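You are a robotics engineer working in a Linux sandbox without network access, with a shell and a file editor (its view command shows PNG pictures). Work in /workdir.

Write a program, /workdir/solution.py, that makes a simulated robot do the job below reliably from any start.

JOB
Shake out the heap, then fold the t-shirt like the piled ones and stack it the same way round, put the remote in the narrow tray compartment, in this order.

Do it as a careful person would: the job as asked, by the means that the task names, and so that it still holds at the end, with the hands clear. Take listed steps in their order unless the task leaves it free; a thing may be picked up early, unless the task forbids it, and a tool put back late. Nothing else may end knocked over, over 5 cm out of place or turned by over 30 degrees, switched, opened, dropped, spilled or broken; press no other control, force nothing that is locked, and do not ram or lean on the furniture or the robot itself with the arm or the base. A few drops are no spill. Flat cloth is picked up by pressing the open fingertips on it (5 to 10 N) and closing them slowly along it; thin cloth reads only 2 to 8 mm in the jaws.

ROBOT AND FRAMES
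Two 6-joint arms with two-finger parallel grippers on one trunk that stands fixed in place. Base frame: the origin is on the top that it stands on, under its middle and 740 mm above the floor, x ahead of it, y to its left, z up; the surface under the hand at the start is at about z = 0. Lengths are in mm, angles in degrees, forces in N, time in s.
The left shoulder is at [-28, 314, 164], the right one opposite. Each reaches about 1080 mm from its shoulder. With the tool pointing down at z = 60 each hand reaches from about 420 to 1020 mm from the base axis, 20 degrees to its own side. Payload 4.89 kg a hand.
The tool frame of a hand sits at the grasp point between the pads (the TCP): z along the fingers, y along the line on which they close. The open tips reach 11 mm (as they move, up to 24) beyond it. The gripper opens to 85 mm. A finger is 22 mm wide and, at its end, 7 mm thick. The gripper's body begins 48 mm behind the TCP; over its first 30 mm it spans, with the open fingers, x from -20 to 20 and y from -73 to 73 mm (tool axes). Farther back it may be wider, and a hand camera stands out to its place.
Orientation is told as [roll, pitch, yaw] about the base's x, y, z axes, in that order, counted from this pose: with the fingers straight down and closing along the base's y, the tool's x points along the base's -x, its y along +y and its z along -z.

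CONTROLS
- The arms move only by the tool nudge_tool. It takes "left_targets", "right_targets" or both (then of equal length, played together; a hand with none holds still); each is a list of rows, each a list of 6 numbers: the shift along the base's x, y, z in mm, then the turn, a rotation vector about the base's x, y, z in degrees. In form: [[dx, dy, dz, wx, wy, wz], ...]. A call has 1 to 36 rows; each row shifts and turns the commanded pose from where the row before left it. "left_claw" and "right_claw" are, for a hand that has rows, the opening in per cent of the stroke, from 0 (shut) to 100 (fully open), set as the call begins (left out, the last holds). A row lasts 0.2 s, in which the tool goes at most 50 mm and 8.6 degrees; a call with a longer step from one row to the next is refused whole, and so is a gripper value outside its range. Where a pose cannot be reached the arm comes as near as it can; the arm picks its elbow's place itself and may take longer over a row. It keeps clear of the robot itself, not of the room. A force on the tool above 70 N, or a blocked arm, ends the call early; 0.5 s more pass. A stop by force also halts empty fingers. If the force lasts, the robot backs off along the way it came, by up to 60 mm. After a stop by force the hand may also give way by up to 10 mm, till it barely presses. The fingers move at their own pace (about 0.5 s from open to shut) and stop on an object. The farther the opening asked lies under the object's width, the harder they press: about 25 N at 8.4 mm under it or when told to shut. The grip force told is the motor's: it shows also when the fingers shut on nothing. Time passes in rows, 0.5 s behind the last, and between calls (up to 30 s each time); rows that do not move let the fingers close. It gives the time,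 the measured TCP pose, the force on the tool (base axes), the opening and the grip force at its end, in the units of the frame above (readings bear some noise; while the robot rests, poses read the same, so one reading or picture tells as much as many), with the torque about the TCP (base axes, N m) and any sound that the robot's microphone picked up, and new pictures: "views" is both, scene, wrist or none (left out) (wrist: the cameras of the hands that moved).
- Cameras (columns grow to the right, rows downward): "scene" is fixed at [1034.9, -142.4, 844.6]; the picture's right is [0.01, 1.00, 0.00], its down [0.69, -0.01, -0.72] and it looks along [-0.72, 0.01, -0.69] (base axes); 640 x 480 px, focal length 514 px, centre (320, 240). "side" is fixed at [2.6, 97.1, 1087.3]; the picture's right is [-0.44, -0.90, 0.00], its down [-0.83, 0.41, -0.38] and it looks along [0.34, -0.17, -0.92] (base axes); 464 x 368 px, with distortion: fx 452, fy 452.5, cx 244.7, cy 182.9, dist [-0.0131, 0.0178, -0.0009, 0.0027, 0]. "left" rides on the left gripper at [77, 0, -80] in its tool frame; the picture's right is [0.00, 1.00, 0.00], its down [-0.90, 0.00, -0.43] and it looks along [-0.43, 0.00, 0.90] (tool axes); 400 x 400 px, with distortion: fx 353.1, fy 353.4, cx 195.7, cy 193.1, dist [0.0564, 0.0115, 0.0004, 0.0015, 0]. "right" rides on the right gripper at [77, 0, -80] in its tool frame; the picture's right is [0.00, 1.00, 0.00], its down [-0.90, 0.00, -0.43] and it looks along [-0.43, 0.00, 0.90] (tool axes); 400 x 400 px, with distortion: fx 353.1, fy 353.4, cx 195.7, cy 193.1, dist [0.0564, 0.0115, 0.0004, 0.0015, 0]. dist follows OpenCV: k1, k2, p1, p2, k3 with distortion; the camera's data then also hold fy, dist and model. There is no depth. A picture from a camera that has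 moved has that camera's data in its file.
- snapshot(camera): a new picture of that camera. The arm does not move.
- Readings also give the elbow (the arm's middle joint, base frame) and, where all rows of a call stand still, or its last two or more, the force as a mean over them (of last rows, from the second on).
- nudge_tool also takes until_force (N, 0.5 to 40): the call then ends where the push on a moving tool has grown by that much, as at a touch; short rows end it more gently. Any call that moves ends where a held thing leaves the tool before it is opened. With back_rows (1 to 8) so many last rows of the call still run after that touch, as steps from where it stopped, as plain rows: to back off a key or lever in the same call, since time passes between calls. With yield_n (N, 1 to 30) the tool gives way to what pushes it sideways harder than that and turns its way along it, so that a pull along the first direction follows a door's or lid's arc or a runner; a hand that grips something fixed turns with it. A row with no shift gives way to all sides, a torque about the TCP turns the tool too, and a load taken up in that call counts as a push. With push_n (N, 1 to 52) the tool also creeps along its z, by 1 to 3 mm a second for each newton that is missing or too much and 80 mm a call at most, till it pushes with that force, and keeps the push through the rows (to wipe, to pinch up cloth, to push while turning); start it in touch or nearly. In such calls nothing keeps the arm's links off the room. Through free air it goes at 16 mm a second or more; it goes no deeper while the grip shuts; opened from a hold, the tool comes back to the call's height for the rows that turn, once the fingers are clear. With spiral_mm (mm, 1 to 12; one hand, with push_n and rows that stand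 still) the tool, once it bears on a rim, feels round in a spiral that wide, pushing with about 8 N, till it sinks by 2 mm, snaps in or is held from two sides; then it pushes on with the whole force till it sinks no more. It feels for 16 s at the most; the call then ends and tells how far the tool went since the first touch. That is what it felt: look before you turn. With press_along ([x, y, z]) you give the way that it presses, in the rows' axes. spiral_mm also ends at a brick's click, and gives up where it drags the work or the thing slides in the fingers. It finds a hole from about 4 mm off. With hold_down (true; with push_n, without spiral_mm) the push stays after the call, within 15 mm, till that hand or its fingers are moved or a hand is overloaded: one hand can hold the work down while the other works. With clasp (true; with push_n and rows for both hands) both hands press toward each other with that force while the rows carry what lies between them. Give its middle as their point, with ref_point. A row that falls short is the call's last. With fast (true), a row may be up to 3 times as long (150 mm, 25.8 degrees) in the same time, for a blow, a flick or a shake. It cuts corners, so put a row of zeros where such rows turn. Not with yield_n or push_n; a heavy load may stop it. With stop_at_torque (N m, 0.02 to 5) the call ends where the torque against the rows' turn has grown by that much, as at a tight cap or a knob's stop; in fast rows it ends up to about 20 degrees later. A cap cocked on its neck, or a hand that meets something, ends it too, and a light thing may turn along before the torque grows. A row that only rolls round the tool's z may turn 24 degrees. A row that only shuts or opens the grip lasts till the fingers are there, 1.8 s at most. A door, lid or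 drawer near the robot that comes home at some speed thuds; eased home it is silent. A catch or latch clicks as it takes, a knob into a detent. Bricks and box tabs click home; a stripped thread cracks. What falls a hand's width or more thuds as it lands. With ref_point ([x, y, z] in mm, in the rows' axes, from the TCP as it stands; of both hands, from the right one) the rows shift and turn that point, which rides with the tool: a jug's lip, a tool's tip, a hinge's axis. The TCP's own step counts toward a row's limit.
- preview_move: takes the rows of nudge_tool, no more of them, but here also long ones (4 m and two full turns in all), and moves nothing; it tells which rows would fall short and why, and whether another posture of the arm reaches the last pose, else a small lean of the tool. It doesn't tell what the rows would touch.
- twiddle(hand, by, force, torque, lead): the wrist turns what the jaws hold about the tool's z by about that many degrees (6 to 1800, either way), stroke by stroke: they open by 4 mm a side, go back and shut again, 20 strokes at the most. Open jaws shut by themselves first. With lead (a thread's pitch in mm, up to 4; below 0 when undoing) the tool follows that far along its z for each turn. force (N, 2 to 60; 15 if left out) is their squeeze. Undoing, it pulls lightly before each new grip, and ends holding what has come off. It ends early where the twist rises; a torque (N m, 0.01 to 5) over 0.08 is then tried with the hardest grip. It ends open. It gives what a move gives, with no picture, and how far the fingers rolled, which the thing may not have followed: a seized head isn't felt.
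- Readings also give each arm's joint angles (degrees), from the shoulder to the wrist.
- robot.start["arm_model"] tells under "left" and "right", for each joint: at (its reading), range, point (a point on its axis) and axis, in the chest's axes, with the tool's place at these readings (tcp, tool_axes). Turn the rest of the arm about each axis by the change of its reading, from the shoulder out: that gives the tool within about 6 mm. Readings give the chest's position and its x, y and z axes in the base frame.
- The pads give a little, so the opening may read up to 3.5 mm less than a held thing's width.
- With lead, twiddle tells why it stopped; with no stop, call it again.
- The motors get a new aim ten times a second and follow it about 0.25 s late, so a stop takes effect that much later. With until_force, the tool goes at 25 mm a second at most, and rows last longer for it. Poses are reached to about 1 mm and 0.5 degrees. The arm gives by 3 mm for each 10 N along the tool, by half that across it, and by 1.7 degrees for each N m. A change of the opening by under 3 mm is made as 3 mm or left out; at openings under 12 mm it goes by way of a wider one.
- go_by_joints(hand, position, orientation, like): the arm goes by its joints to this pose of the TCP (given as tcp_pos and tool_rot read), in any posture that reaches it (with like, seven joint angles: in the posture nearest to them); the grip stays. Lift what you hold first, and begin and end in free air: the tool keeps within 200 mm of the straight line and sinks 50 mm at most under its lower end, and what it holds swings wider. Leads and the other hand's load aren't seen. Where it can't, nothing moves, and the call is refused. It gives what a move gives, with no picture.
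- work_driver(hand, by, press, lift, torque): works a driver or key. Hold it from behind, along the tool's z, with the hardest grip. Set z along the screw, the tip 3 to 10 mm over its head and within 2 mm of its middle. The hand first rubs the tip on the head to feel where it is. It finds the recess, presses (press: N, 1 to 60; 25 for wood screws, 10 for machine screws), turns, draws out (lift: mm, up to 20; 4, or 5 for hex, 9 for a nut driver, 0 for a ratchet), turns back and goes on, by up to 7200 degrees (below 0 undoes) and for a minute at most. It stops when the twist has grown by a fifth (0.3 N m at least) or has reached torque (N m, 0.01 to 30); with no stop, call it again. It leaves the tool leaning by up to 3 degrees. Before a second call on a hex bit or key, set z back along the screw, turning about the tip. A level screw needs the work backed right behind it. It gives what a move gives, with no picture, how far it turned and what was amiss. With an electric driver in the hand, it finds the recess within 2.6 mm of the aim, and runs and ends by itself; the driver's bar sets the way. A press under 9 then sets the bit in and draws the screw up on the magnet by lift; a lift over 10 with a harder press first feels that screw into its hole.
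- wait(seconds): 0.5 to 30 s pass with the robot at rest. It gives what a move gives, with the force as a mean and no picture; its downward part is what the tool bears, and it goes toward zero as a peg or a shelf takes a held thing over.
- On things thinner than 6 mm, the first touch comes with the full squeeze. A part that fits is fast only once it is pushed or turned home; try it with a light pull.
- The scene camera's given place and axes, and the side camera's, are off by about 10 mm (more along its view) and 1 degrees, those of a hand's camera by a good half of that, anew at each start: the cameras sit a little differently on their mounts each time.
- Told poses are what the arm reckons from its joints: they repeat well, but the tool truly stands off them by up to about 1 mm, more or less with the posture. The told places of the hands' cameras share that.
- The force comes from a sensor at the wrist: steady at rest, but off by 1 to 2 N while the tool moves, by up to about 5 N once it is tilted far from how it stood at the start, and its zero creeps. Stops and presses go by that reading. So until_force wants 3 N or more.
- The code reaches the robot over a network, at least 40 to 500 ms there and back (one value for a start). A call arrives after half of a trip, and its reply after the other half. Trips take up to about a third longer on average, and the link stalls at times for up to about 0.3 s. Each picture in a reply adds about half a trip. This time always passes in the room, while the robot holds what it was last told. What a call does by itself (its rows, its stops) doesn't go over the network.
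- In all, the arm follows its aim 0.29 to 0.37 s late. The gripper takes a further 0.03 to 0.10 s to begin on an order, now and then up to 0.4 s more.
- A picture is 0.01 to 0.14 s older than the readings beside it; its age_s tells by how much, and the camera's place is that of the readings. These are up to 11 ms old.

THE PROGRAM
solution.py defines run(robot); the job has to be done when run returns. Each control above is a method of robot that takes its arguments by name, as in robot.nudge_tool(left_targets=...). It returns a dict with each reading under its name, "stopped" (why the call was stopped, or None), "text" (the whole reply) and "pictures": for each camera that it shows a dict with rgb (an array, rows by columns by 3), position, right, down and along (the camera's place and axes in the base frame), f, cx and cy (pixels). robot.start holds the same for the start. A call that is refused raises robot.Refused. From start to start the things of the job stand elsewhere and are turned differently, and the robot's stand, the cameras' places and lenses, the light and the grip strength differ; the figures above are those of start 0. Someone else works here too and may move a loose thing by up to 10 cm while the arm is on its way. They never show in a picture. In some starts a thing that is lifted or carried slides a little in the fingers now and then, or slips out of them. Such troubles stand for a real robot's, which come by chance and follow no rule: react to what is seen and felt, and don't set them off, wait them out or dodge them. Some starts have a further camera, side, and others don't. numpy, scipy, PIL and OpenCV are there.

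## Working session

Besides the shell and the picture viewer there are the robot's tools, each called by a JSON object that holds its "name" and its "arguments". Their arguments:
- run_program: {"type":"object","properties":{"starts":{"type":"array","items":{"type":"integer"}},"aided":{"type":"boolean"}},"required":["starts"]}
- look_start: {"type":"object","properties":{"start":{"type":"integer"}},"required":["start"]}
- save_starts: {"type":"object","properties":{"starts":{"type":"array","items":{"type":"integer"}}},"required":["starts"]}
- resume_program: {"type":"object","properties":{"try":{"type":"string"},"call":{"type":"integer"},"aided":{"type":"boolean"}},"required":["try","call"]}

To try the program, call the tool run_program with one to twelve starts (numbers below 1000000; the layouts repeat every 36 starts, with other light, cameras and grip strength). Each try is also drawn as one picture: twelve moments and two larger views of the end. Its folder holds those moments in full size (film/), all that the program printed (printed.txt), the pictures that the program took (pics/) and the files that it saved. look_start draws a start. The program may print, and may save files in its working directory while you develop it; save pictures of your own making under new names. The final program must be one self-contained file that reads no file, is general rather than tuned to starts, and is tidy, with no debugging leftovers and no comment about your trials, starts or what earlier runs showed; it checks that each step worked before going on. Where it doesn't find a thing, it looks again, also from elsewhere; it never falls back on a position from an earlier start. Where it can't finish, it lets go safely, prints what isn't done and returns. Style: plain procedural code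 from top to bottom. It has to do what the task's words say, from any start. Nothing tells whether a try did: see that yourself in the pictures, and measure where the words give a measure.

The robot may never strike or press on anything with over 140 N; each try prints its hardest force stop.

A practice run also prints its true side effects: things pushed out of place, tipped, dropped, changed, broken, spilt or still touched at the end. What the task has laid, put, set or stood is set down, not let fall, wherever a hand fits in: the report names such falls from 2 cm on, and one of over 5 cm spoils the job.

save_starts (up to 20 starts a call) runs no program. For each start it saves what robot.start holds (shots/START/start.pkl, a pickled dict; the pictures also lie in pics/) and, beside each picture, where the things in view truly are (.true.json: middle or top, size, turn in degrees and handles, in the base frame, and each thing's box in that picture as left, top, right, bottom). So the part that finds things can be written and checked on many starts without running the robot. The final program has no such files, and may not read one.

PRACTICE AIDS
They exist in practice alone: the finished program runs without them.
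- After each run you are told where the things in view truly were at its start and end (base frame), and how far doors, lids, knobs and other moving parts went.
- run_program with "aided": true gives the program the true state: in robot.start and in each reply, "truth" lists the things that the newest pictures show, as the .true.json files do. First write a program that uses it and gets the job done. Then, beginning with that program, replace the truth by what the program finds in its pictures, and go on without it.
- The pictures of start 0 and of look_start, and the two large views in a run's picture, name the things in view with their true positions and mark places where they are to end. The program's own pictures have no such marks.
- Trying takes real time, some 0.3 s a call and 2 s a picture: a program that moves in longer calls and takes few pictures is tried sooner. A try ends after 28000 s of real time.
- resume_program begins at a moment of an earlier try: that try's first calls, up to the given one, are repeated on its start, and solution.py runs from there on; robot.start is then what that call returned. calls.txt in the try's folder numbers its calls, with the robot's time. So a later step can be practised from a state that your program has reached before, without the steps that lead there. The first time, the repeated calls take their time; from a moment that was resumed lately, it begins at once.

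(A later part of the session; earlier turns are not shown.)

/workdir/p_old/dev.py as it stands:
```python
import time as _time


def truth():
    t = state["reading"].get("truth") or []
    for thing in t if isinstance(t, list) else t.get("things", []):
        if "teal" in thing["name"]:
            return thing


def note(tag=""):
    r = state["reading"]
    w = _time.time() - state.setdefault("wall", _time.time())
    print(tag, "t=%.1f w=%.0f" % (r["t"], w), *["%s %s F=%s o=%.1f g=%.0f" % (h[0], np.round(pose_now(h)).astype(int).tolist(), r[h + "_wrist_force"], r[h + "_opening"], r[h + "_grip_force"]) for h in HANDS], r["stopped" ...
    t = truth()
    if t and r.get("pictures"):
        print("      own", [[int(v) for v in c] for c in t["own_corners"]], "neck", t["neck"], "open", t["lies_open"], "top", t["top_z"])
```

```bash
cd /workdir && ls && ls p tools runs | head -100 && wc -l p/*.py && cat mk.sh && cat tools/sub.py
```

```text
__pycache__
mk.sh
p
p_old
pics
runs
shots
solution.py
src
start0
tools
viz
p:
10_head.py
20_arms.py
30_hands.py
40_eyes.py
50_shapes.py
60_shirt.py
70_remote.py
80_run.py
dev.py
e10.py
e11.py
e8.py
e9.py

runs:
003_start0
004_start0
004_start1
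004_start3
004_start4
005_start0
006_start0
007_start0
008_start0
009_start0
010_start0
011_start0
012_start0
013_start0
013_start1
013_start10
013_start11
013_start2
013_start3
013_start4
013_start5
013_start6
013_start7
013_start8
013_start9
014_start7
015_start2

tools:
decide.py
dry.py
exp.py
geo.py
last.sh
looks.py
mock.py
mont.py
ov.py
reach.py
sh.py
sub.py
trays.py
ws.py
ws2.py
zoom.py
   60 p/10_head.py
  235 p/20_arms.py
  136 p/30_hands.py
  199 p/40_eyes.py
  160 p/50_shapes.py
  212 p/60_shirt.py
   64 p/70_remote.py
   52 p/80_run.py
   98 p/dev.py
   32 p/e10.py
   35 p/e11.py
   48 p/e8.py
   22 p/e9.py
 1353 total
#!/bin/bash
cd /workdir/p
if [ $# = 0 ]; then set -- [1-8]0_*.py dev.py; fi
if [ "$1" = final ]; then set -- [1-8]0_*.py; fi
cat "$@" > ../solution.py
def sub(f,*pairs):
    s=open(f).read()
    for a,b in zip(pairs[::2],pairs[1::2]):
        assert s.count(a)==1,(f,a,s.count(a))
        s=s.replace(a,b)
    open(f,'w').write(s)
def between(f,a,b,new):
    s=open(f).read(); i=s.index(a); j=s.index(b,i) if b else len(s)
    open(f,'w').write(s[:i]+new+s[j:])
```

```bash
cd /workdir && cat p/10_head.py p/20_arms.py p/30_hands.py
```

```text
"""Shake out a heaped t-shirt, fold it, stack it on the pile, and put the remote in the tray."""
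import cv2
import numpy as np
from scipy.optimize import least_squares
from scipy.spatial import cKDTree
from scipy.spatial.transform import Rotation

HANDS = ("left", "right")
SIDE = {"left": 1.0, "right": -1.0}
UP = np.array([0.0, 0.0, 1.0])
FREE = (np.nan, np.nan)
state = {}


class Setback(Exception):
    """A step did not work, and the job has to be taken up again from a fresh look."""


# ---------------------------------------------------------------- plane geometry
# A frame is [x, y, bearing]. In it, u runs along the bearing and v to the left of that.

def unit(v):
    return v / np.maximum(np.linalg.norm(v, axis=-1, keepdims=True), 1e-9)


def heading(degrees):
    return np.array([np.cos(np.radians(degrees)), np.sin(np.radians(degrees))])


def bearing(v):
    return np.degrees(np.arctan2(v[1], v[0]))


def wrapped(degrees, period=360.0):
    return (degrees + period / 2) % period - period / 2


def local(points, frame):
    return (points - frame[:2]) @ np.c_[heading(frame[2]), heading(frame[2] + 90)]


def placed(uv, frame):
    return frame[:2] + np.asarray(uv, float) @ np.array([heading(frame[2]), heading(frame[2] + 90)])


def box_around(points):
    """The smallest box round the points: a frame at its middle along its longer side, and its size."""
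    middle, size, angle = cv2.minAreaRect(points.astype(np.float32))
    return np.r_[middle, angle + 90 * (size[0] < size[1])], np.sort(size)[::-1]


def box_corners(frame, size):
    return placed(np.array([[-1, -1], [1, -1], [1, 1], [-1, 1]]) * size / 2, frame)


def beyond_box(points, frame, size):
    """How far each point lies outside the box."""
    return (np.abs(local(points, frame)) - size / 2).max(axis=-1)


# ---------------------------------------------------------------- the arms
# A pose is [x, y, z, yaw, lean x, lean y] of the shut fingertips: the tool points down, is turned by
# the yaw, and its wrist then leans toward the vector (lean x, lean y) by that length in degrees.

ARM_FOOT = np.array([60.0, -420.0, 164.0])
UPPER_ARM, FOREARM, WRIST_OFFSET, WRIST_LINK, HAND_LENGTH = 425.0, 392.0, 134.0, 100.0, 242.0
TIP_LENGTH = 24.0
WALL_X, TABLE_FRONT = -222.0, 555.0
CABINET = np.array([(550.0, -640.0, 235.0), (485.0, -720.0, 140.0)])
POLE = np.vstack([np.linspace([0, 0, 80], [-100, 0, 800], 14), [[0, 0, 30], [25, 0, 90], [-60, 0, 80]]])
POLE_RADII = np.r_[np.full(14, 26.0), 52, 35, 40]
LIMBS = [(2, 70), (3, 65), (7, 50), (3, 62), (7, 45), (3, 45), (3, 45), (4, 44), (3, 25), (2, 26), (1, 22), (2, 12)]
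RADII = np.repeat([radius for _, radius in LIMBS], [count for count, _ in LIMBS]).astype(float)
LEANS = np.array([(13.0 * (i + j % 2 / 2), 11.3 * j) for i in range(-6, 7) for j in range(-6, 7)])
LEANS = LEANS[np.linalg.norm(LEANS, axis=1) < 67]


def pose_at(xy, z, yaw, lean=FREE):
    return np.array([xy[0], xy[1], z, yaw, lean[0], lean[1]], float)


def swing(lean):
    lean = np.atleast_2d(lean)
    return Rotation.from_rotvec(np.c_[-lean[:, 1], lean[:, 0], np.zeros(len(lean))], degrees=True)


def tool_axes(poses):
    """The tool's axes (columns, in the base frame) for each pose."""
    poses = np.atleast_2d(poses)
    twist = Rotation.from_rotvec(np.outer(poses[:, 3], UP), degrees=True)
    return (swing(poses[:, 4:]) * twist).as_matrix() * [-1, 1, -1]


def pose_now(hand):
    reading = state["reading"]
    turn = Rotation.from_euler("xyz", reading[hand + "_tool_rot"], degrees=True)
    up = turn.apply(UP)
    lean = unit(up[:2]) * np.degrees(np.arccos(np.clip(up[2], -1, 1)))
    yaw = (swing(lean).inv() * turn).as_rotvec(degrees=True)[0, 2]
    joints = reading[hand + "_joint angles"]
    yaw += 360 * np.round((SIDE[hand] * (joints[6] - joints[0]) - yaw) / 360)
    return np.r_[reading[hand + "_tcp_pos"] - TIP_LENGTH * up, yaw, lean]


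def least_gap(a, a_radii, b, b_radii):
    """The least distance between two sets of balls."""
    square = (a * a).sum(-1)[..., :, None] + (b * b).sum(-1)[..., None, :] - 2 * a @ np.swapaxes(b, -1, -2)
    return (np.sqrt(np.maximum(square, 0)) - a_radii[:, None] - b_radii).min(axis=(-1, -2))


def arm_shape(hand, poses):
    """For each pose: the arm as balls, and the room in mm that its limits and the fixtures leave it."""
    poses = np.atleast_2d(poses) * [1, -SIDE[hand], 1, -SIDE[hand], 1, -SIDE[hand]]
    x, y, z = np.moveaxis(tool_axes(poses), 2, 0)
    tcp = poses[:, :3] - TIP_LENGTH * z
    wrist = tcp - HAND_LENGTH * z
    away = wrist - ARM_FOOT
    radius = np.hypot(away[:, 0], away[:, 1])
    pan = np.arctan2(away[:, 1], away[:, 0]) - np.arcsin(WRIST_OFFSET / np.maximum(radius, WRIST_OFFSET))
    ahead = np.c_[np.cos(pan), np.sin(pan), np.zeros(len(pan))]
    aside = np.cross(UP, ahead)
    out = unit(np.cross(z, aside))
    fore = wrist - WRIST_LINK * out - WRIST_OFFSET * aside
    span = np.linalg.norm(fore - ARM_FOOT, axis=1)
    bend = np.arccos(np.clip((span ** 2 + UPPER_ARM ** 2 - FOREARM ** 2) / (2 * span * UPPER_ARM), -1, 1))
    lift = np.arctan2(fore[:, 2] - ARM_FOOT[2], ((fore - ARM_FOOT) * ahead).sum(1)) + bend
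    elbow = ARM_FOOT + UPPER_ARM * (np.cos(lift)[:, None] * ahead + np.sin(lift)[:, None] * UP)
    foot = np.broadcast_to(ARM_FOOT, tcp.shape)
    ends = [(foot - 100 * UP, foot), (foot, foot + 153 * aside), (foot + 138 * aside, elbow + 138 * aside),
            (elbow + 153 * aside, elbow), (elbow + 7 * aside, fore + 7 * aside), (fore, fore + 134 * aside),
            (wrist - 110 * out, wrist), (wrist - 10 * z, tcp - 95 * z),
            (tcp - 55 * z - 32 * y, tcp - 55 * z + 32 * y), (tcp + 55 * x - 110 * z, tcp + 85 * x - 92 * z),
            (tcp - 52 * x - 100 * z,) * 2, (tcp - 22 * y, tcp + 22 * y)]
    balls = np.concatenate([np.linspace(*pair, count, axis=1) for pair, (count, _) in zip(ends, LIMBS)], axis=1)
    balls *= [1, -SIDE[hand], 1]

    roll = np.degrees(np.arctan2((np.cross(x, out) * z).sum(1), -(x * out).sum(1)))
    roll += 360 * np.round((np.degrees(pan) - poses[:, 3] - roll) / 360)
    limb, size = balls[:, 5:], RADII[5:]
    cabinet = np.maximum(0, (limb - CABINET[:, None, None]) * [-1, 1, 1])
    table = np.maximum(0, limb[:, :-8, ::2] - [TABLE_FRONT, 0])
    room = np.min([
        (limb[..., 0] - size).min(1) - WALL_X + 10,
        (np.linalg.norm(cabinet, axis=3) - size).min((0, 2)),
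        (np.linalg.norm(table, axis=2) - size[:-8]).min(1) + 15,
        least_gap(limb, size, POLE, POLE_RADII) + 10,
        least_gap(balls[:, :12], RADII[:12], balls[:, 25:], RADII[25:]),
        least_gap(balls[:, 15:25], RADII[15:25], balls[:, 32:], RADII[32:]) + 10,
        1.5 * (UPPER_ARM + FOREARM + 8 - span), span - 105, radius - 150,
        3 * (177 - np.abs(roll)), 300 * (0.99 - np.abs((z * aside).sum(1)) ** 2)], axis=0)
    return balls, room


def crowding(room):
    """What it costs to leave an arm so little room."""
    return (np.maximum(0, 55 - room) / 12) ** 2 + 8 * np.maximum(0, 28 - room)


def room_for(paths):
    """The least room left along paths of equal length; a hand without one stays where it is."""
    shapes = {hand: arm_shape(hand, paths.get(hand, pose_now(hand))) for hand in HANDS}
    between = least_gap(shapes["left"][0], RADII, shapes["right"][0], RADII)
    return np.min([between] + [shapes[hand][1] for hand in paths], axis=0)


def best_poses(options, hover=0.0):
    """From {hand: (poses, costs)}, the poses that suit the arms best together, and their cost.
    Each has to leave room also when it is higher by hover."""
    kept = {}
    for hand in HANDS:
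        poses, costs = options.get(hand, (pose_now(hand)[None], np.zeros(1)))
        balls, room = arm_shape(hand, poses)
        if hand in options:
            costs = costs + crowding(np.minimum(room, arm_shape(hand, shifted(poses, z=hover))[1]))
        order = np.argsort(costs)[:30]
        kept[hand] = poses[order], balls[order], costs[order]
    gaps = least_gap(kept["left"][1][:, None], RADII, kept["right"][1][None], RADII)
    total = kept["left"][2][:, None] + kept["right"][2] + crowding(gaps)
    pick = dict(zip(HANDS, np.unravel_index(total.argmin(), total.shape)))
    return {hand: kept[hand][0][pick[hand]] for hand in options}, total.min()


def cheapest_chain(costs, leans):
    """Picks one lean for each key pose, so that the costs and the changes of lean stay low."""
    total, came_from = costs[0], []
    for k in range(1, len(costs)):
        steps = total[:, None] + ((leans[k - 1][:, None] - leans[k][None]) ** 2).sum(2) / 250
        came_from.append(steps.argmin(0))
        total = steps.min(0) + costs[k]
    chain = [total.argmin()]
    for back in came_from[::-1]:
        chain.append(back[chain[-1]])
    return chain[::-1]


def plan(ways, step=45.5, loose=False, starts=None):
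    """Rows of poses along each hand's waypoints. Leans are chosen where a waypoint leaves them FREE,
    on the way to such a waypoint, and with loose on the way to all."""
    keys = {hand: [starts[hand] if starts else pose_now(hand)] for hand in ways}
    given = {hand: [True] for hand in ways}
    for k in range(max(map(len, ways.values()))):
        legs = {hand: (keys[hand][-1], way[min(k, len(way) - 1)]) for hand, way in ways.items()}
        length = max(max(np.linalg.norm((b - a)[:3]) / step, np.linalg.norm(np.nan_to_num(b - a)[3:]) / 8)
                     for a, b in legs.values())
        count = max(1, int(np.ceil(length / 2)))
        if length == 0 and k < max(map(len, ways.values())) - 1 and all(np.isnan(b[4]) for _, b in legs.values()):
            continue
        for hand, (a, b) in legs.items():
            ends = np.where(np.isnan(a), b, a), b
            keys[hand] += list(np.linspace(*ends, count + 1)[1:])
            fixed = not np.isnan(b[4])
            given[hand] += [fixed and not loose and not np.isnan(a[4])] * (count - 1) + [fixed]

    choices, balls, costs = {}, {}, {}
    for hand in ways:
        choices[hand] = [key[None] if fixed else np.c_[np.tile(key[:4], (len(LEANS), 1)), LEANS]
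                         for key, fixed in zip(keys[hand], given[hand])]
        cuts = np.cumsum([len(c) for c in choices[hand]])[:-1]
        every = np.vstack(choices[hand])
        shape, room = arm_shape(hand, every)
        low = every[:, 2] < 40
        if low.any():
            room[low] = np.minimum(room[low], arm_shape(hand, shifted(every[low], z=60))[1])
        balls[hand] = np.split(shape, cuts)
        costs[hand] = np.split(crowding(room) + (every[:, 4:] ** 2).sum(1) / 1500, cuts)
    chosen = {hand: [arm_shape(hand, pose_now(hand))[0][0]] * len(keys[next(iter(ways))])
              for hand in HANDS if hand not in ways}
    for hand in list(ways) * len(ways):
        other = chosen.get(HANDS[hand == "left"])
        extra = [0 if other is None else crowding(least_gap(b, RADII, other[k], RADII))
                 for k, b in enumerate(balls[hand])]
        chain = cheapest_chain([c + e for c, e in zip(costs[hand], extra)], [c[:, 4:] for c in choices[hand]])
        chosen[hand] = [b[i] for b, i in zip(balls[hand], chain)]
        keys[hand] = [c[i] for c, i in zip(choices[hand], chain)]

    paths = {hand: [] for hand in ways}
    for k in range(1, len(keys[next(iter(ways))])):
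        legs = {hand: keys[hand][k - 1:k + 1] for hand in ways}
        count = int(np.ceil(max(max(np.linalg.norm((b - a)[:3]) / step, np.linalg.norm(turns_along([a, b])) / 8.2)
                                for a, b in legs.values()) - 0.01))
        for hand, (a, b) in legs.items():
            paths[hand] += list(np.linspace(a, b, max(count, not paths[hand]) + 1)[1:])
    return {hand: np.array(path) for hand, path in paths.items()}


def turns_along(poses):
    axes = Rotation.from_matrix(tool_axes(np.array(poses)))
    return (axes[1:] * axes[:-1].inv()).as_rotvec(degrees=True)


def play(paths, jaws=None, **options):
    """Runs rows of poses. jaws gives openings in mm."""
    count = len(next(iter(paths.values())))
    for first in range(0, count, 36):
        call = dict(options)
        for hand, path in paths.items():
            poses = np.vstack([pose_now(hand) if first == 0 else path[first - 1], path[first:first + 36]])
            tcp = poses[:, :3] - TIP_LENGTH * tool_axes(poses)[:, :, 2]
            call[hand + "_targets"] = np.c_[np.diff(tcp, axis=0), turns_along(poses)].tolist()
            if first == 0 and hand in (jaws or {}):
                call[hand + "_claw"] = min(100.0, jaws[hand] / 0.85)
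                state["shut"][hand] = jaws[hand] == 0
        state["reading"] = state["robot"].nudge_tool(**call)
        if state["reading"]["stopped"]:
            break
    return state["reading"]


def follow(paths, jaws=None, **options):
    """Runs rows of poses if they leave the arms room, and makes sure that the hands got to the end."""
    if room_for(paths).min() < min(12, room_for({hand: pose_now(hand) for hand in paths}).min() - 3):
        raise Setback("the arms have no room for a move")
    reading = play(paths, jaws, **options)
    miss = max(np.linalg.norm(pose_now(hand)[:3] - path[-1, :3]) for hand, path in paths.items())
    if miss > 12:
        raise Setback("a move fell short: %s" % (reading["stopped"] or "out of reach"))
    return reading


def move(ways, jaws=None, step=45.5, loose=False, **options):
    return follow(plan(ways, step, loose), jaws, **options)


def rest(hands, jaws=None, rows=1, **options):
    return play({hand: np.tile(pose_now(hand), (rows, 1)) for hand in hands}, jaws, **options)


def shifted(pose, xy=(0, 0), z=0.0):
    return pose + np.r_[xy, z, 0, 0, 0]


def opening(hand):
    return state["reading"][hand + "_opening"]


# ---------------------------------------------------------------- the hands

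PINCH_OPENING = 36.0
PARKED = {"left": pose_at((450, 470), 280, -20, (0, 0)), "right": pose_at((450, -480), 300, 40, (0, 0))}


def holds(hand):
    return state["shut"][hand] and opening(hand) > 1.0


def check_hold(hands):
    if not all(holds(hand) for hand in hands):
        raise Setback("the cloth slipped out of a hand")


def travel(goals, jaws=None, clear=125.0, then=None):
    """Takes empty hands up, across and down to their goals, and on to the poses in then.
    Where they would be in each other's way they go in turn, or by way of their parking places."""
    best = None
    for order in ("together", "left", "right", "around"):
        ways = {}
        for hand, goal in goals.items():
            here = pose_now(hand)
            risen = pose_at(here, max(clear, here[2]), here[3])
            over = pose_at(goal, max(clear, goal[2]), goal[3]) if goal[2] < clear else goal
            between = {"together": [], hand: [over], "around": [PARKED[hand]]}.get(order, [risen])
            ways[hand] = [risen] + between + [over, goal] + ([then[hand]] if then else [])
        paths = plan(ways, loose=True)
        room = room_for(paths).min()
        if best is None or room > best[0] + 3:
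            best = room, paths
        if room > 26:
            break
    return follow(best[1], jaws)


def pinch_options(hand, spot, closing, liked_yaw=None):
    """Poses that set the open fingertips on the table at the spot, closing along that bearing."""
    poses, costs = [], []
    yaw_now = pose_now(hand)[3]
    for twist in (0, -15, 15):
        side = heading(closing + twist + 90)
        for tilt in (0, -12, 12, -24, 24, -35, 35, -45, 45):
            height = 11 * abs(np.sin(np.radians(tilt))) - 1
            for turn in (-360, -180, 0, 180):
                yaw = (closing + 90) % 180 + twist + turn
                poses.append(pose_at(spot - 6 * np.sign(tilt) * side, height, yaw, side * tilt))
                turning = abs(yaw - yaw_now) / 180 if liked_yaw is None else ((yaw - liked_yaw) / 70) ** 2
                costs.append(tilt ** 2 / 300 + twist ** 2 / 100 + turning)
    return np.array(poses), np.array(costs)


def pinch_poses(spots):
    """The best poses, and their cost, for pinches at {hand: (spot, closing bearing[, liked yaw])}."""
    return best_poses({hand: pinch_options(hand, *spot) for hand, spot in spots.items()}, hover=40)


def press_down(goals, force=7.0):
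    """Lowers the hands until each presses with that force or is at its goal."""
    pending = dict(goals)
    for _ in goals:
        rows = max(1 + int(abs(pose_now(hand)[2] - goal[2]) / 3.2) for hand, goal in pending.items())
        paths = {hand: np.linspace(pose_now(hand), goal, rows + 1)[1:] for hand, goal in pending.items()}
        stopped = play(paths, until_force=force)["stopped"] or ""
        pending = {hand: goal for hand, goal in pending.items() if hand not in stopped}
        if not stopped or not pending:
            break


def pinch(spots, width=PINCH_OPENING):
    """Pinches cloth off the table and tells whether every hand got hold of it."""
    goals, _ = pinch_poses(spots)
    travel({hand: shifted(goal, z=40) for hand, goal in goals.items()}, dict.fromkeys(goals, width),
           then={hand: shifted(goal, z=11) for hand, goal in goals.items()})
    pending = goals
    for attempt in range(2):
        if attempt:
            play({hand: shifted(pose_now(hand), z=2)[None] for hand in pending}, dict.fromkeys(pending, width))
        press_down({hand: shifted(goal, z=-1 - attempt) for hand, goal in pending.items()})
        rest(pending, dict.fromkeys(pending, 0.0))
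        pending = {hand: goal for hand, goal in pending.items()
                   if not holds(hand) or state["reading"][hand + "_grip_force"] < 12}
        if not pending:
            break
    if all(holds(hand) for hand in goals):
        return True
    release(goals)
    return False


def release(hands, width=26.0, away=(0, 0)):
    """Opens the jaws and draws them out of the cloth, first toward away and then up."""
    rest(hands, dict.fromkeys(hands, width))
    away = np.array(away, float)
    poses = {hand: pose_now(hand) for hand in hands}
    move({hand: [shifted(pose, 0.7 * away, 14), pose_at(pose[:2] + away, pose[2] + 60, pose[3])]
          for hand, pose in poses.items()})


def hold_now(poses=None):
    """How the two hands stand: their middle, the bearing and distance from right to left, their own yaws."""
    left, right = (poses[hand] if poses else pose_now(hand) for hand in HANDS)
    angle = 90 + wrapped(bearing(left - right) - 90)
    yaws = {"left": left[3] - angle, "right": right[3] - angle}
    return (left + right)[:2] / 2, angle, np.linalg.norm((left - right)[:2]), yaws


def carrying(stations, width=None, step=45.5, starts=None):
    """The paths that carry cloth between the hands through stations (middle, height, bearing from right to left)."""
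    _, _, width_now, yaws = hold_now(starts)
    reach = (width or width_now) / 2
    return plan({hand: [pose_at(np.array(middle) + SIDE[hand] * heading(angle) * reach, z, yaws[hand] + angle)
                        for middle, z, angle in stations] for hand in HANDS}, step, starts=starts)


def carry(stations, width=None, step=45.5):
    follow(carrying(stations, width, step))
    check_hold(HANDS)


def pull_taut(most):
    """Draws the hands apart until the cloth pulls, by most at the most, and eases off again."""
    outward = {hand: SIDE[hand] * heading(hold_now()[1]) for hand in HANDS}
    steps = np.arange(4.0, most / 2 + 4, 4.0)
    play({hand: np.array([shifted(pose_now(hand), step * outward[hand]) for step in steps]) for hand in HANDS},
         until_force=3.0)
    play({hand: shifted(pose_now(hand), -6 * outward[hand])[None] for hand in HANDS})
    check_hold(HANDS)


def shake(hands):
    flicks = [(50, 50), (50, 50), (-20, -10), (-20, -10)] * 2 + [(0, 0)] * 2
    follow({hand: np.array([shifted(pose_now(hand), (dx, 0), dz) for dx, dz in flicks]) for hand in hands}, fast=True)
    check_hold(hands)
```

```bash
cd /workdir && cat p/40_eyes.py
```

```text
# ---------------------------------------------------------------- the cameras
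# Pictures from the hand cameras are redrawn as maps of a level plane, rows along x and columns along y.

CELL = 2.0
GRID = np.stack(np.meshgrid(np.arange(-60, 700, CELL), np.arange(-760, 580, CELL), indexing="ij"), axis=-1)
VIEW_HEIGHT = 585.0
WORK_VIEW = np.array([425.0, -165.0])
ALL_VIEWS = {"left": [(390, 260), (400, 60), (300, 360), (450, 420)],
             "right": [(440, -430), (425, -165), (300, -540), (450, 0)]}
PILE_TOP, REMOTE_TOP, TRAY_TOP = 46.0, 25.0, 24.0
REMOTE_SIZE, TRAY_SIZE = np.array([110.0, 40.0]), np.array([350.0, 235.0])
COMPARTMENT_SIZE, COMPARTMENT_OFFSET = np.array([70.0, 220.0]), 135.0


def take_picture(hand, xy, height=VIEW_HEIGHT, yaw=0.0):
    """A picture from above xy. The tool leans so that its camera looks straight down."""
    other = HANDS[hand == "left"]
    view = pose_at(np.array(xy) + 26 * heading(yaw), height - 127, yaw, 25 * heading(yaw))
    travel({hand: view, other: PARKED[other]}, {hand: 85.0})
    return dict(rest([hand], views="wrist")["pictures"][hand], hand=hand)


def camera_of(picture, mount=None):
    """The camera's place and axes, corrected for how it sits on its mount."""
    mount = state["mount"][picture["hand"]] if mount is None else mount
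    axes = np.c_[picture["right"], picture["down"], picture["along"]]
    return picture["position"] + axes @ mount[:3], axes @ Rotation.from_rotvec(mount[3:], degrees=True).as_matrix()


def colours_at(picture, points, z):
    """The picture's colours at an array of points on the level z; NaN where it does not show them."""
    place, axes = camera_of(picture)
    rays = (np.dstack([points, np.full(points.shape[:2], z)]) - place) @ axes
    x, y = np.moveaxis(np.clip(rays[..., :2] / np.maximum(rays[..., 2:], 1), -0.9, 0.9), -1, 0)
    k1, k2, p1, p2, k3 = picture.get("dist", np.zeros(5))
    square = x * x + y * y
    radial = 1 + square * (k1 + square * (k2 + square * k3))
    columns = picture["cx"] + picture["f"] * (x * radial + 2 * p1 * x * y + p2 * (square + 2 * x * x))
    rows = picture["cy"] + picture.get("fy", picture["f"]) * (y * radial + 2 * p2 * x * y + p1 * (square + 2 * y * y))
    rgb = cv2.GaussianBlur(np.asarray(picture["rgb"], np.float32), (3, 3), 0.7)
    return cv2.remap(rgb, columns.astype(np.float32), rows.astype(np.float32), cv2.INTER_LINEAR,
                     borderValue=(np.nan,) * 3)


def patches(mask, seeds, colours, least_area):
    """The filled patches of a mask that hold seeds, largest first, each with whether all of it is in view."""
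    unseen = cv2.dilate(np.isnan(colours[..., 0]).astype(np.uint8), np.ones((5, 5))) > 0
    clean = cv2.morphologyEx(mask.astype(np.uint8), cv2.MORPH_OPEN, np.ones((2, 2)), anchor=(0, 0))
    clean = np.roll(clean, (1, 1), axis=(0, 1)) & mask
    found = []
    for contour in sorted(cv2.findContours(clean, cv2.RETR_EXTERNAL, cv2.CHAIN_APPROX_NONE)[0], key=cv2.contourArea)[::-1]:
        if cv2.contourArea(contour) * CELL ** 2 < least_area:
            break
        patch = cv2.drawContours(np.zeros_like(clean), [contour], -1, 1, -1) > 0
        if seeds[patch].mean() > 0.25:
            found.append((patch, not unseen[patch].any()))
    return found


def cloth_patches(picture, z, allowed=True):
    """The patches of teal cloth, each with its white print and whether all of it is in view."""
    colours = colours_at(picture, GRID, z)
    red, green, blue = np.moveaxis(colours, -1, 0)
    teal = (green - red) / (green + red + 20) * (blue > 0.75 * green) * (blue < 1.4 * green) * allowed
    found = []
    for patch, whole in patches(teal > 0.14, teal > 0.24, colours, 2500):
        inner = cv2.erode(patch.astype(np.uint8), np.ones((5, 5))) > 0
        white = inner & (red > 2.2 * np.median(red[patch]) + 10) & (blue > 0.88 * red) & (teal < 0.14)
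        found.append((patch, white, whole))
    return found


def remote_in(picture):
    """The cells of the yellow remote, if all of it shows."""
    colours = colours_at(picture, GRID, REMOTE_TOP / 2)
    red, green, blue = np.moveaxis(colours, -1, 0)
    yellow = (1 - (blue + 3) / (red + 3)) * (green > 0.6 * red) * (red > 35)
    for patch, whole in patches(yellow > 0.55, yellow > 0.64, colours, 2500):
        hull = cv2.convexHull(np.argwhere(patch)[:, ::-1].astype(np.int32))
        cells = GRID[cv2.fillConvexPoly(np.zeros(patch.shape, np.uint8), hull, 1) > 0]
        if whole and np.abs(box_around(cells)[1] - REMOTE_SIZE - 5).max() < 18:
            return cells
    return None


def pile_in(picture, z=PILE_TOP):
    """The cells of the pile and of the largest blot of its print, if all of the pile shows."""
    for patch, white, whole in sorted(cloth_patches(picture, z), key=lambda found: -found[1].sum()):
        blots = cv2.morphologyEx(white.astype(np.uint8), cv2.MORPH_OPEN, cv2.getStructuringElement(cv2.MORPH_ELLIPSE, (17, 17)))
        count, labels, stats, _ = cv2.connectedComponentsWithStats(blots)
        if whole and count > 1 and patch.sum() > 0.75 * box_around(GRID[patch])[1].prod() / CELL ** 2:
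            return GRID[patch], GRID[labels == 1 + stats[1:, cv2.CC_STAT_AREA].argmax()]
    return None


def search(hand, finder, name, first=None):
    """Looks from one place after another until the finder has something; gives that and the picture."""
    for xy in ([] if first is None else [first]) + ALL_VIEWS[hand] * 2:
        picture = take_picture(hand, xy)
        found = finder(picture)
        if found is not None:
            return found, picture
    raise Setback("the %s is nowhere to be seen" % name)


def landmark_in(picture):
    """A well-defined point for each camera: the middle of the pile's print, or of the remote."""
    if picture["hand"] == "left":
        found = pile_in(picture)
        return None if found is None else np.r_[found[1].mean(0), PILE_TOP]
    cells = remote_in(picture)
    return None if cells is None else np.r_[cells.mean(0), REMOTE_TOP / 2]


def landmark_misfits(mount, sightings):
    """How far the places of one landmark in several pictures disagree, with the camera mounted so."""
    spots = []
    for picture, ray, z in sightings:
        place, axes = camera_of(picture, mount)
        spots.append(place[:2] + (axes @ ray)[:2] * (z - place[2]) / (axes @ ray)[2])
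    return np.r_[(spots - np.mean(spots, axis=0)).ravel() / 0.7, mount / [4, 4, 4, 0.5, 0.5, 0.5]]


def calibrate(hand):
    """Finds how the hand's camera sits on its mount, from views of one landmark from several sides."""
    views = [(570, -80, 30, 70), (570, 0, 40, -150), (570, 0, 40, 150), (570, 80, 30, -70), (410, 80, 10, 10), (400, 0, 10, 0)]
    for _ in range(3):
        mark, _ = search(hand, landmark_in, "pile" if hand == "left" else "remote")
        sightings = []
        for height, yaw, ahead, aside in views:
            xy = placed((ahead, -SIDE[hand] * aside), np.r_[mark[:2], -SIDE[hand] * yaw])
            try:
                picture = take_picture(hand, xy, height, -SIDE[hand] * yaw)
            except Setback:
                continue
            point = landmark_in(picture)
            if point is not None:
                place, axes = camera_of(picture)
                sightings.append((picture, (point - place) @ axes, point[2]))
        if len(sightings) >= 4:
            fit = least_squares(landmark_misfits, np.zeros(6), args=(sightings,))
            if np.abs(fit.fun).max() < 5:
                state["mount"][hand] = fit.x
                return


def rim_contrast(picture, frames):
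    """For each frame, how much brighter it is just outside a tray lying there than on its rim."""
    edge = np.linspace(-0.42, 0.42, 14)
    ring = np.vstack([np.c_[edge, np.full(14, side / 2)][:, ::order] for side in (-1, 1) for order in (-1, 1)])
    outward = np.trunc(2 * ring)
    inside, outside = (np.log(colours_at(picture, np.array([placed(ring * TRAY_SIZE + step * outward, frame) for frame in frames]),
                                         TRAY_TOP)[..., 0] + 8) for step in (-3, 3))
    return np.nan_to_num(outside - inside).mean(axis=1)


def find_tray():
    """Looks at the tray, and notes where it, its narrow compartment and the pile are.
    The pile's frame points from its collar to its fold; the print lies toward the fold."""
    known = state.get("pile")
    (_, blot), picture = search("left", pile_in, "pile", None if known is None else known[:2] + (85, 0))
    pile, size = box_around(pile_in(picture, PILE_TOP - 12)[0])
    pile[2] = wrapped(pile[2] + 180 * (local(blot.mean(0), pile)[0] < 0))
    tray = pile
    for reach, count in (((52, 24, 6), (27, 13, 9)), ((4, 4, 1.5), (9, 9, 7))):
        steps = np.stack(np.meshgrid(*map(np.linspace, -np.array(reach), reach, count)), axis=-1).reshape(-1, 3)
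        frames = np.c_[placed(steps[:, :2], tray), tray[2] + steps[:, 2]]
        tray = frames[rim_contrast(picture, frames).argmax()]
    free_end = -np.sign(local(pile[:2], tray)[0])
    state.update(tray=tray, compartment=np.r_[placed((free_end * COMPARTMENT_OFFSET, 0), tray), tray[2]])
    return pile, size, blot.mean(0)


def look_at_shirt(z=4.0):
    """The loose shirt from above: its cells, its outline, and the area of print that shows."""
    allowed = beyond_box(GRID, state["pile"], state["pile size"]) > 12
    views = [WORK_VIEW] + ALL_VIEWS["right"]
    shirt = None
    for _ in range(len(views)):
        picture = take_picture("right", views.pop(0))
        remote = remote_in(picture)
        if remote is not None:
            state["remote"] = box_around(remote)[0]
        shift = (GRID - camera_of(picture)[0][:2]) * PILE_TOP / VIEW_HEIGHT
        found = cloth_patches(picture, z, allowed & (beyond_box(GRID - shift, state["pile"], state["pile size"]) > 12))
        if found:
            patch, white, whole = found[0]
            rim = patch & (cv2.erode(patch.astype(np.uint8), np.ones((3, 3))) == 0)
            again = shirt is not None
            shirt = {"cells": GRID[patch], "outline": GRID[rim], "patch": patch, "print": white.sum() * CELL ** 2}
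            if whole or again:
                break
            middle = (shirt["cells"].min(0) + shirt["cells"].max(0)) / 2
            views.insert(0, np.clip(middle + (50, 0), (330, -520), (480, 0)))
    if shirt is None:
        raise Setback("the shirt is nowhere to be seen")
    return shirt
```

```bash
cd /workdir && cat p/50_shapes.py
```

```text
# ---------------------------------------------------------------- the shirt's shape
# The shirt's frame has its origin in the middle of the hem and points to the collar.

HALF_WIDTH, LENGTH, SPAN = 157.0, 416.0, 464.0
SEAM = np.linspace((60, HALF_WIDTH), (225, HALF_WIDTH), 18)
SHOULDER = np.linspace((386, 122), (409, 64), 10)
COLLAR = np.array([(u, side * v) for side in (1, -1) for u, v in ((-15, 76), (-12, 68), (-7, 60), (0, 52), (-4, 45),
                                                                  (-9, 37), (-13, 25), (-15, 10))])


def find_hem(shirt):
    """The frame in which the outline is most like a hem between two side seams, and how like (up to 1)."""
    coarse = cv2.resize(shirt["patch"].astype(np.float32), None, fx=0.5, fy=0.5, interpolation=cv2.INTER_AREA)
    offsets = np.stack(np.meshgrid(*[np.arange(-60, 61) * 2 * CELL] * 2, indexing="ij"), axis=-1)
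    best = -1, None
    for angle in range(-180, 180, 4):
        u, v = np.moveaxis(local(offsets, np.array([0, 0, angle])), -1, 0)
        outside = np.where(u < 125, np.maximum(-u, np.abs(v) - HALF_WIDTH), np.inf)
        inner, outer = np.abs(outside + 22) < 14, np.abs(outside - 22) < 14
        likeness = cv2.filter2D(coarse, -1, inner / inner.sum() - outer / outer.sum(), borderType=cv2.BORDER_CONSTANT)
        if likeness.max() > best[0]:
            row, column = np.unravel_index(likeness.argmax(), likeness.shape)
            best = likeness.max(), np.r_[GRID[2 * row, 2 * column], angle]
    return best[1], best[0]


def edge_misfits(frame, edges, outline):
    return outline.query(placed(edges, frame))[0]


def fit_body(shirt, frame, sides=(1, -1)):
    """Settles the frame on the side seams and shoulders of these sides; gives it and how far they are off."""
    edges = np.vstack([edge * (1, side) for side in sides for edge in (SEAM, SHOULDER)] + [SHOULDER[6:] * (1, -sides[0])])
    outline = cKDTree(shirt["outline"])
    fits = [least_squares(edge_misfits, np.r_[placed((shift, 0), frame), frame[2]], args=(edges, outline), loss="cauchy",
                          f_scale=4.0, x_scale=(1, 1, 0.25), diff_step=None, jac="3-point") for shift in (0, -25, -50)]
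    fit = min(fits, key=lambda each: each.cost)
    return fit.x, np.percentile(fit.fun, 88)


def pinchable(shirt):
    """The cells of cloth where open fingers find bare table around them."""
    cells = shirt["cells"]
    free = (cells[:, 0] < TABLE_FRONT - 17) & (cells[:, 0] > 135) & (cells[:, 1] > -660)
    free &= beyond_box(cells, state["tray"], TRAY_SIZE) > 28
    free &= beyond_box(cells, state["remote"], REMOTE_SIZE) > 28
    if not free.any():
        raise Setback("the shirt lies where it cannot be pinched")
    return cells[free]


def corner_spot(cells, worth):
    """A place to pinch, just inside the cell that is worth most."""
    return cells[np.linalg.norm(cells - cells[worth.argmax()], axis=1) < 25].mean(0)


def spot_near(cells, tip):
    return corner_spot(cells, -np.linalg.norm(cells - tip, axis=1))


def hem_spot(cells, frame, side):
    u, v = local(cells, frame).T
    return corner_spot(cells, side * v - u - 2 * np.maximum(0, u - 110))


def sleeve_spot(cells, frame, side):
    u, v = local(cells, frame).T
    return corner_spot(cells, side * v + 0.1 * u - 2 * np.maximum(0, np.abs(u - 320) - 70))


def sleeve_reach(shirt, frame, side):
    u, v = local(shirt["outline"], frame).T
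    return np.max(side * v, where=np.abs(u - 320) < 90, initial=0)


def farthest_ends(cells):
    hull = cv2.convexHull(cells.astype(np.float32))[:, 0]
    lengths = np.linalg.norm(hull[:, None] - hull, axis=2)
    return hull[list(np.unravel_index(lengths.argmax(), lengths.shape))].astype(float)


def find_collar(shirt, frame):
    """The frame moved to the middle between the collar's tips, and how far the outline is off there."""
    steps = np.stack(np.meshgrid(np.arange(-30, 31, 1.5), np.arange(-36, 37, 1.5)), axis=-1).reshape(-1, 1, 2)
    u, v = local(shirt["outline"], frame).T
    steps = steps + (u[np.abs(v) < 80].max(), 0)
    misfits = np.minimum(cKDTree(np.c_[u, v]).query(COLLAR + steps)[0], 8).mean(axis=1)
    return np.r_[placed(steps[misfits.argmin(), 0], frame), frame[2]], misfits.min()


def ready_to_fold(shirt, tries):
    """The shirt's frame if it lies flat and face down with its collar away from the robot, else None.
    The more tries it has taken, the less is asked of it."""
    frame, likeness = find_hem(shirt)
    if likeness < 0.85 or shirt["print"] > 400 or abs(wrapped(frame[2])) > 25:
        return None
    frame, misfit = fit_body(shirt, frame)
    cells = pinchable(shirt)
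    hem = max(local(hem_spot(cells, frame, side), frame)[0] for side in (1, -1))
    sleeve = min(sleeve_reach(shirt, frame, side) for side in (1, -1))
    if misfit < 12 + 3 * tries and hem < 45 + 8 * tries and sleeve > 185 - 10 * tries:
        return frame
    return None


def ends_face_down(shirt, left, right):
    """Whether the shirt will lie face down after a hold by these places. What lies behind the hands turns over."""
    turns_over = local(shirt["cells"].mean(0), np.r_[right, bearing(left - right)])[1] > 0
    return turns_over == (shirt["print"] > 400), turns_over


def open_holds(shirt, frame):
    """The holds for a shirt whose hem shows. The last hold should not turn it over, since that curls the hem."""
    cells = pinchable(shirt)
    found = []
    for side in (1, -1):
        hem, other, sleeve = hem_spot(cells, frame, side), hem_spot(cells, frame, -side), sleeve_spot(cells, frame, side)
        face_down, turns_over = ends_face_down(shirt, hem, other)
        again = state["last hold"] == "hem"
        found.append((hem, other, "hem", 3.5 if not face_down else 2.5 if turns_over or again else 0))
        for left, right, kind in ((hem, sleeve, "hem and sleeve"), (sleeve, hem, "sleeve and hem")):
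            more = 1.5 + (not ends_face_down(shirt, left, right)[0]) - sleeve_reach(shirt, frame, side) / SPAN
            found.append((left, right, kind, more))
    return found


def corner_holds(shirt):
    """The holds for a shirt that was laid down half open: what hung lowest is a corner, and
    the sharpest other tip at a side's length from it is most likely the next corner."""
    cells = pinchable(shirt)
    tips = cv2.approxPolyDP(cv2.convexHull(shirt["cells"].astype(np.float32)), 6, True)[:, 0].astype(float)
    spots = np.array([spot_near(cells, tip) for tip in tips])
    cover = (np.linalg.norm(shirt["cells"] - tips[:, None], axis=2) < 65).sum(1) * CELL ** 2 / (np.pi * 65 ** 2)
    promise = tips[:, 0] / 1700 - cover - np.linalg.norm(spots - tips, axis=1) / 900
    lowest = np.argmax(tips[:, 0] / 500 - cover)
    found = []
    for k, length in enumerate(np.linalg.norm(tips - tips[lowest], axis=1)):
        more = 1 + 10 * (promise.max() - promise[k]) + max(0, 280 - length) / 30 + max(0, length - 370) / 250
        for left, right in ((spots[k], spots[lowest]), (spots[lowest], spots[k])):
            found.append((left, right, "corners", more + 0.4 * (not ends_face_down(shirt, left, right)[0])))
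    return found


def possible_holds(shirt):
    """Pairs of places by which two hands may open the shirt further. Each comes as the spots for the left
    and the right hand, what kind of hold it is, and how many more holds it is likely to need."""
    frame, likeness = find_hem(shirt)
    area = len(shirt["cells"]) * CELL ** 2
    if likeness > 0.87 and area > 0.7 * 2 * HALF_WIDTH * LENGTH:
        return open_holds(shirt, frame)
    if state["last hold"] is not None and area > 0.48 * 2 * HALF_WIDTH * LENGTH:
        return corner_holds(shirt)
    cells = pinchable(shirt)
    ends = farthest_ends(cells)
    if np.linalg.norm(ends[1] - ends[0]) < 385 or state["last hold"] is not None:
        return []
    first, last = (spot_near(cells, end) for end in ends)
    return [(first, last, "ends", 3), (last, first, "ends", 3)]
```

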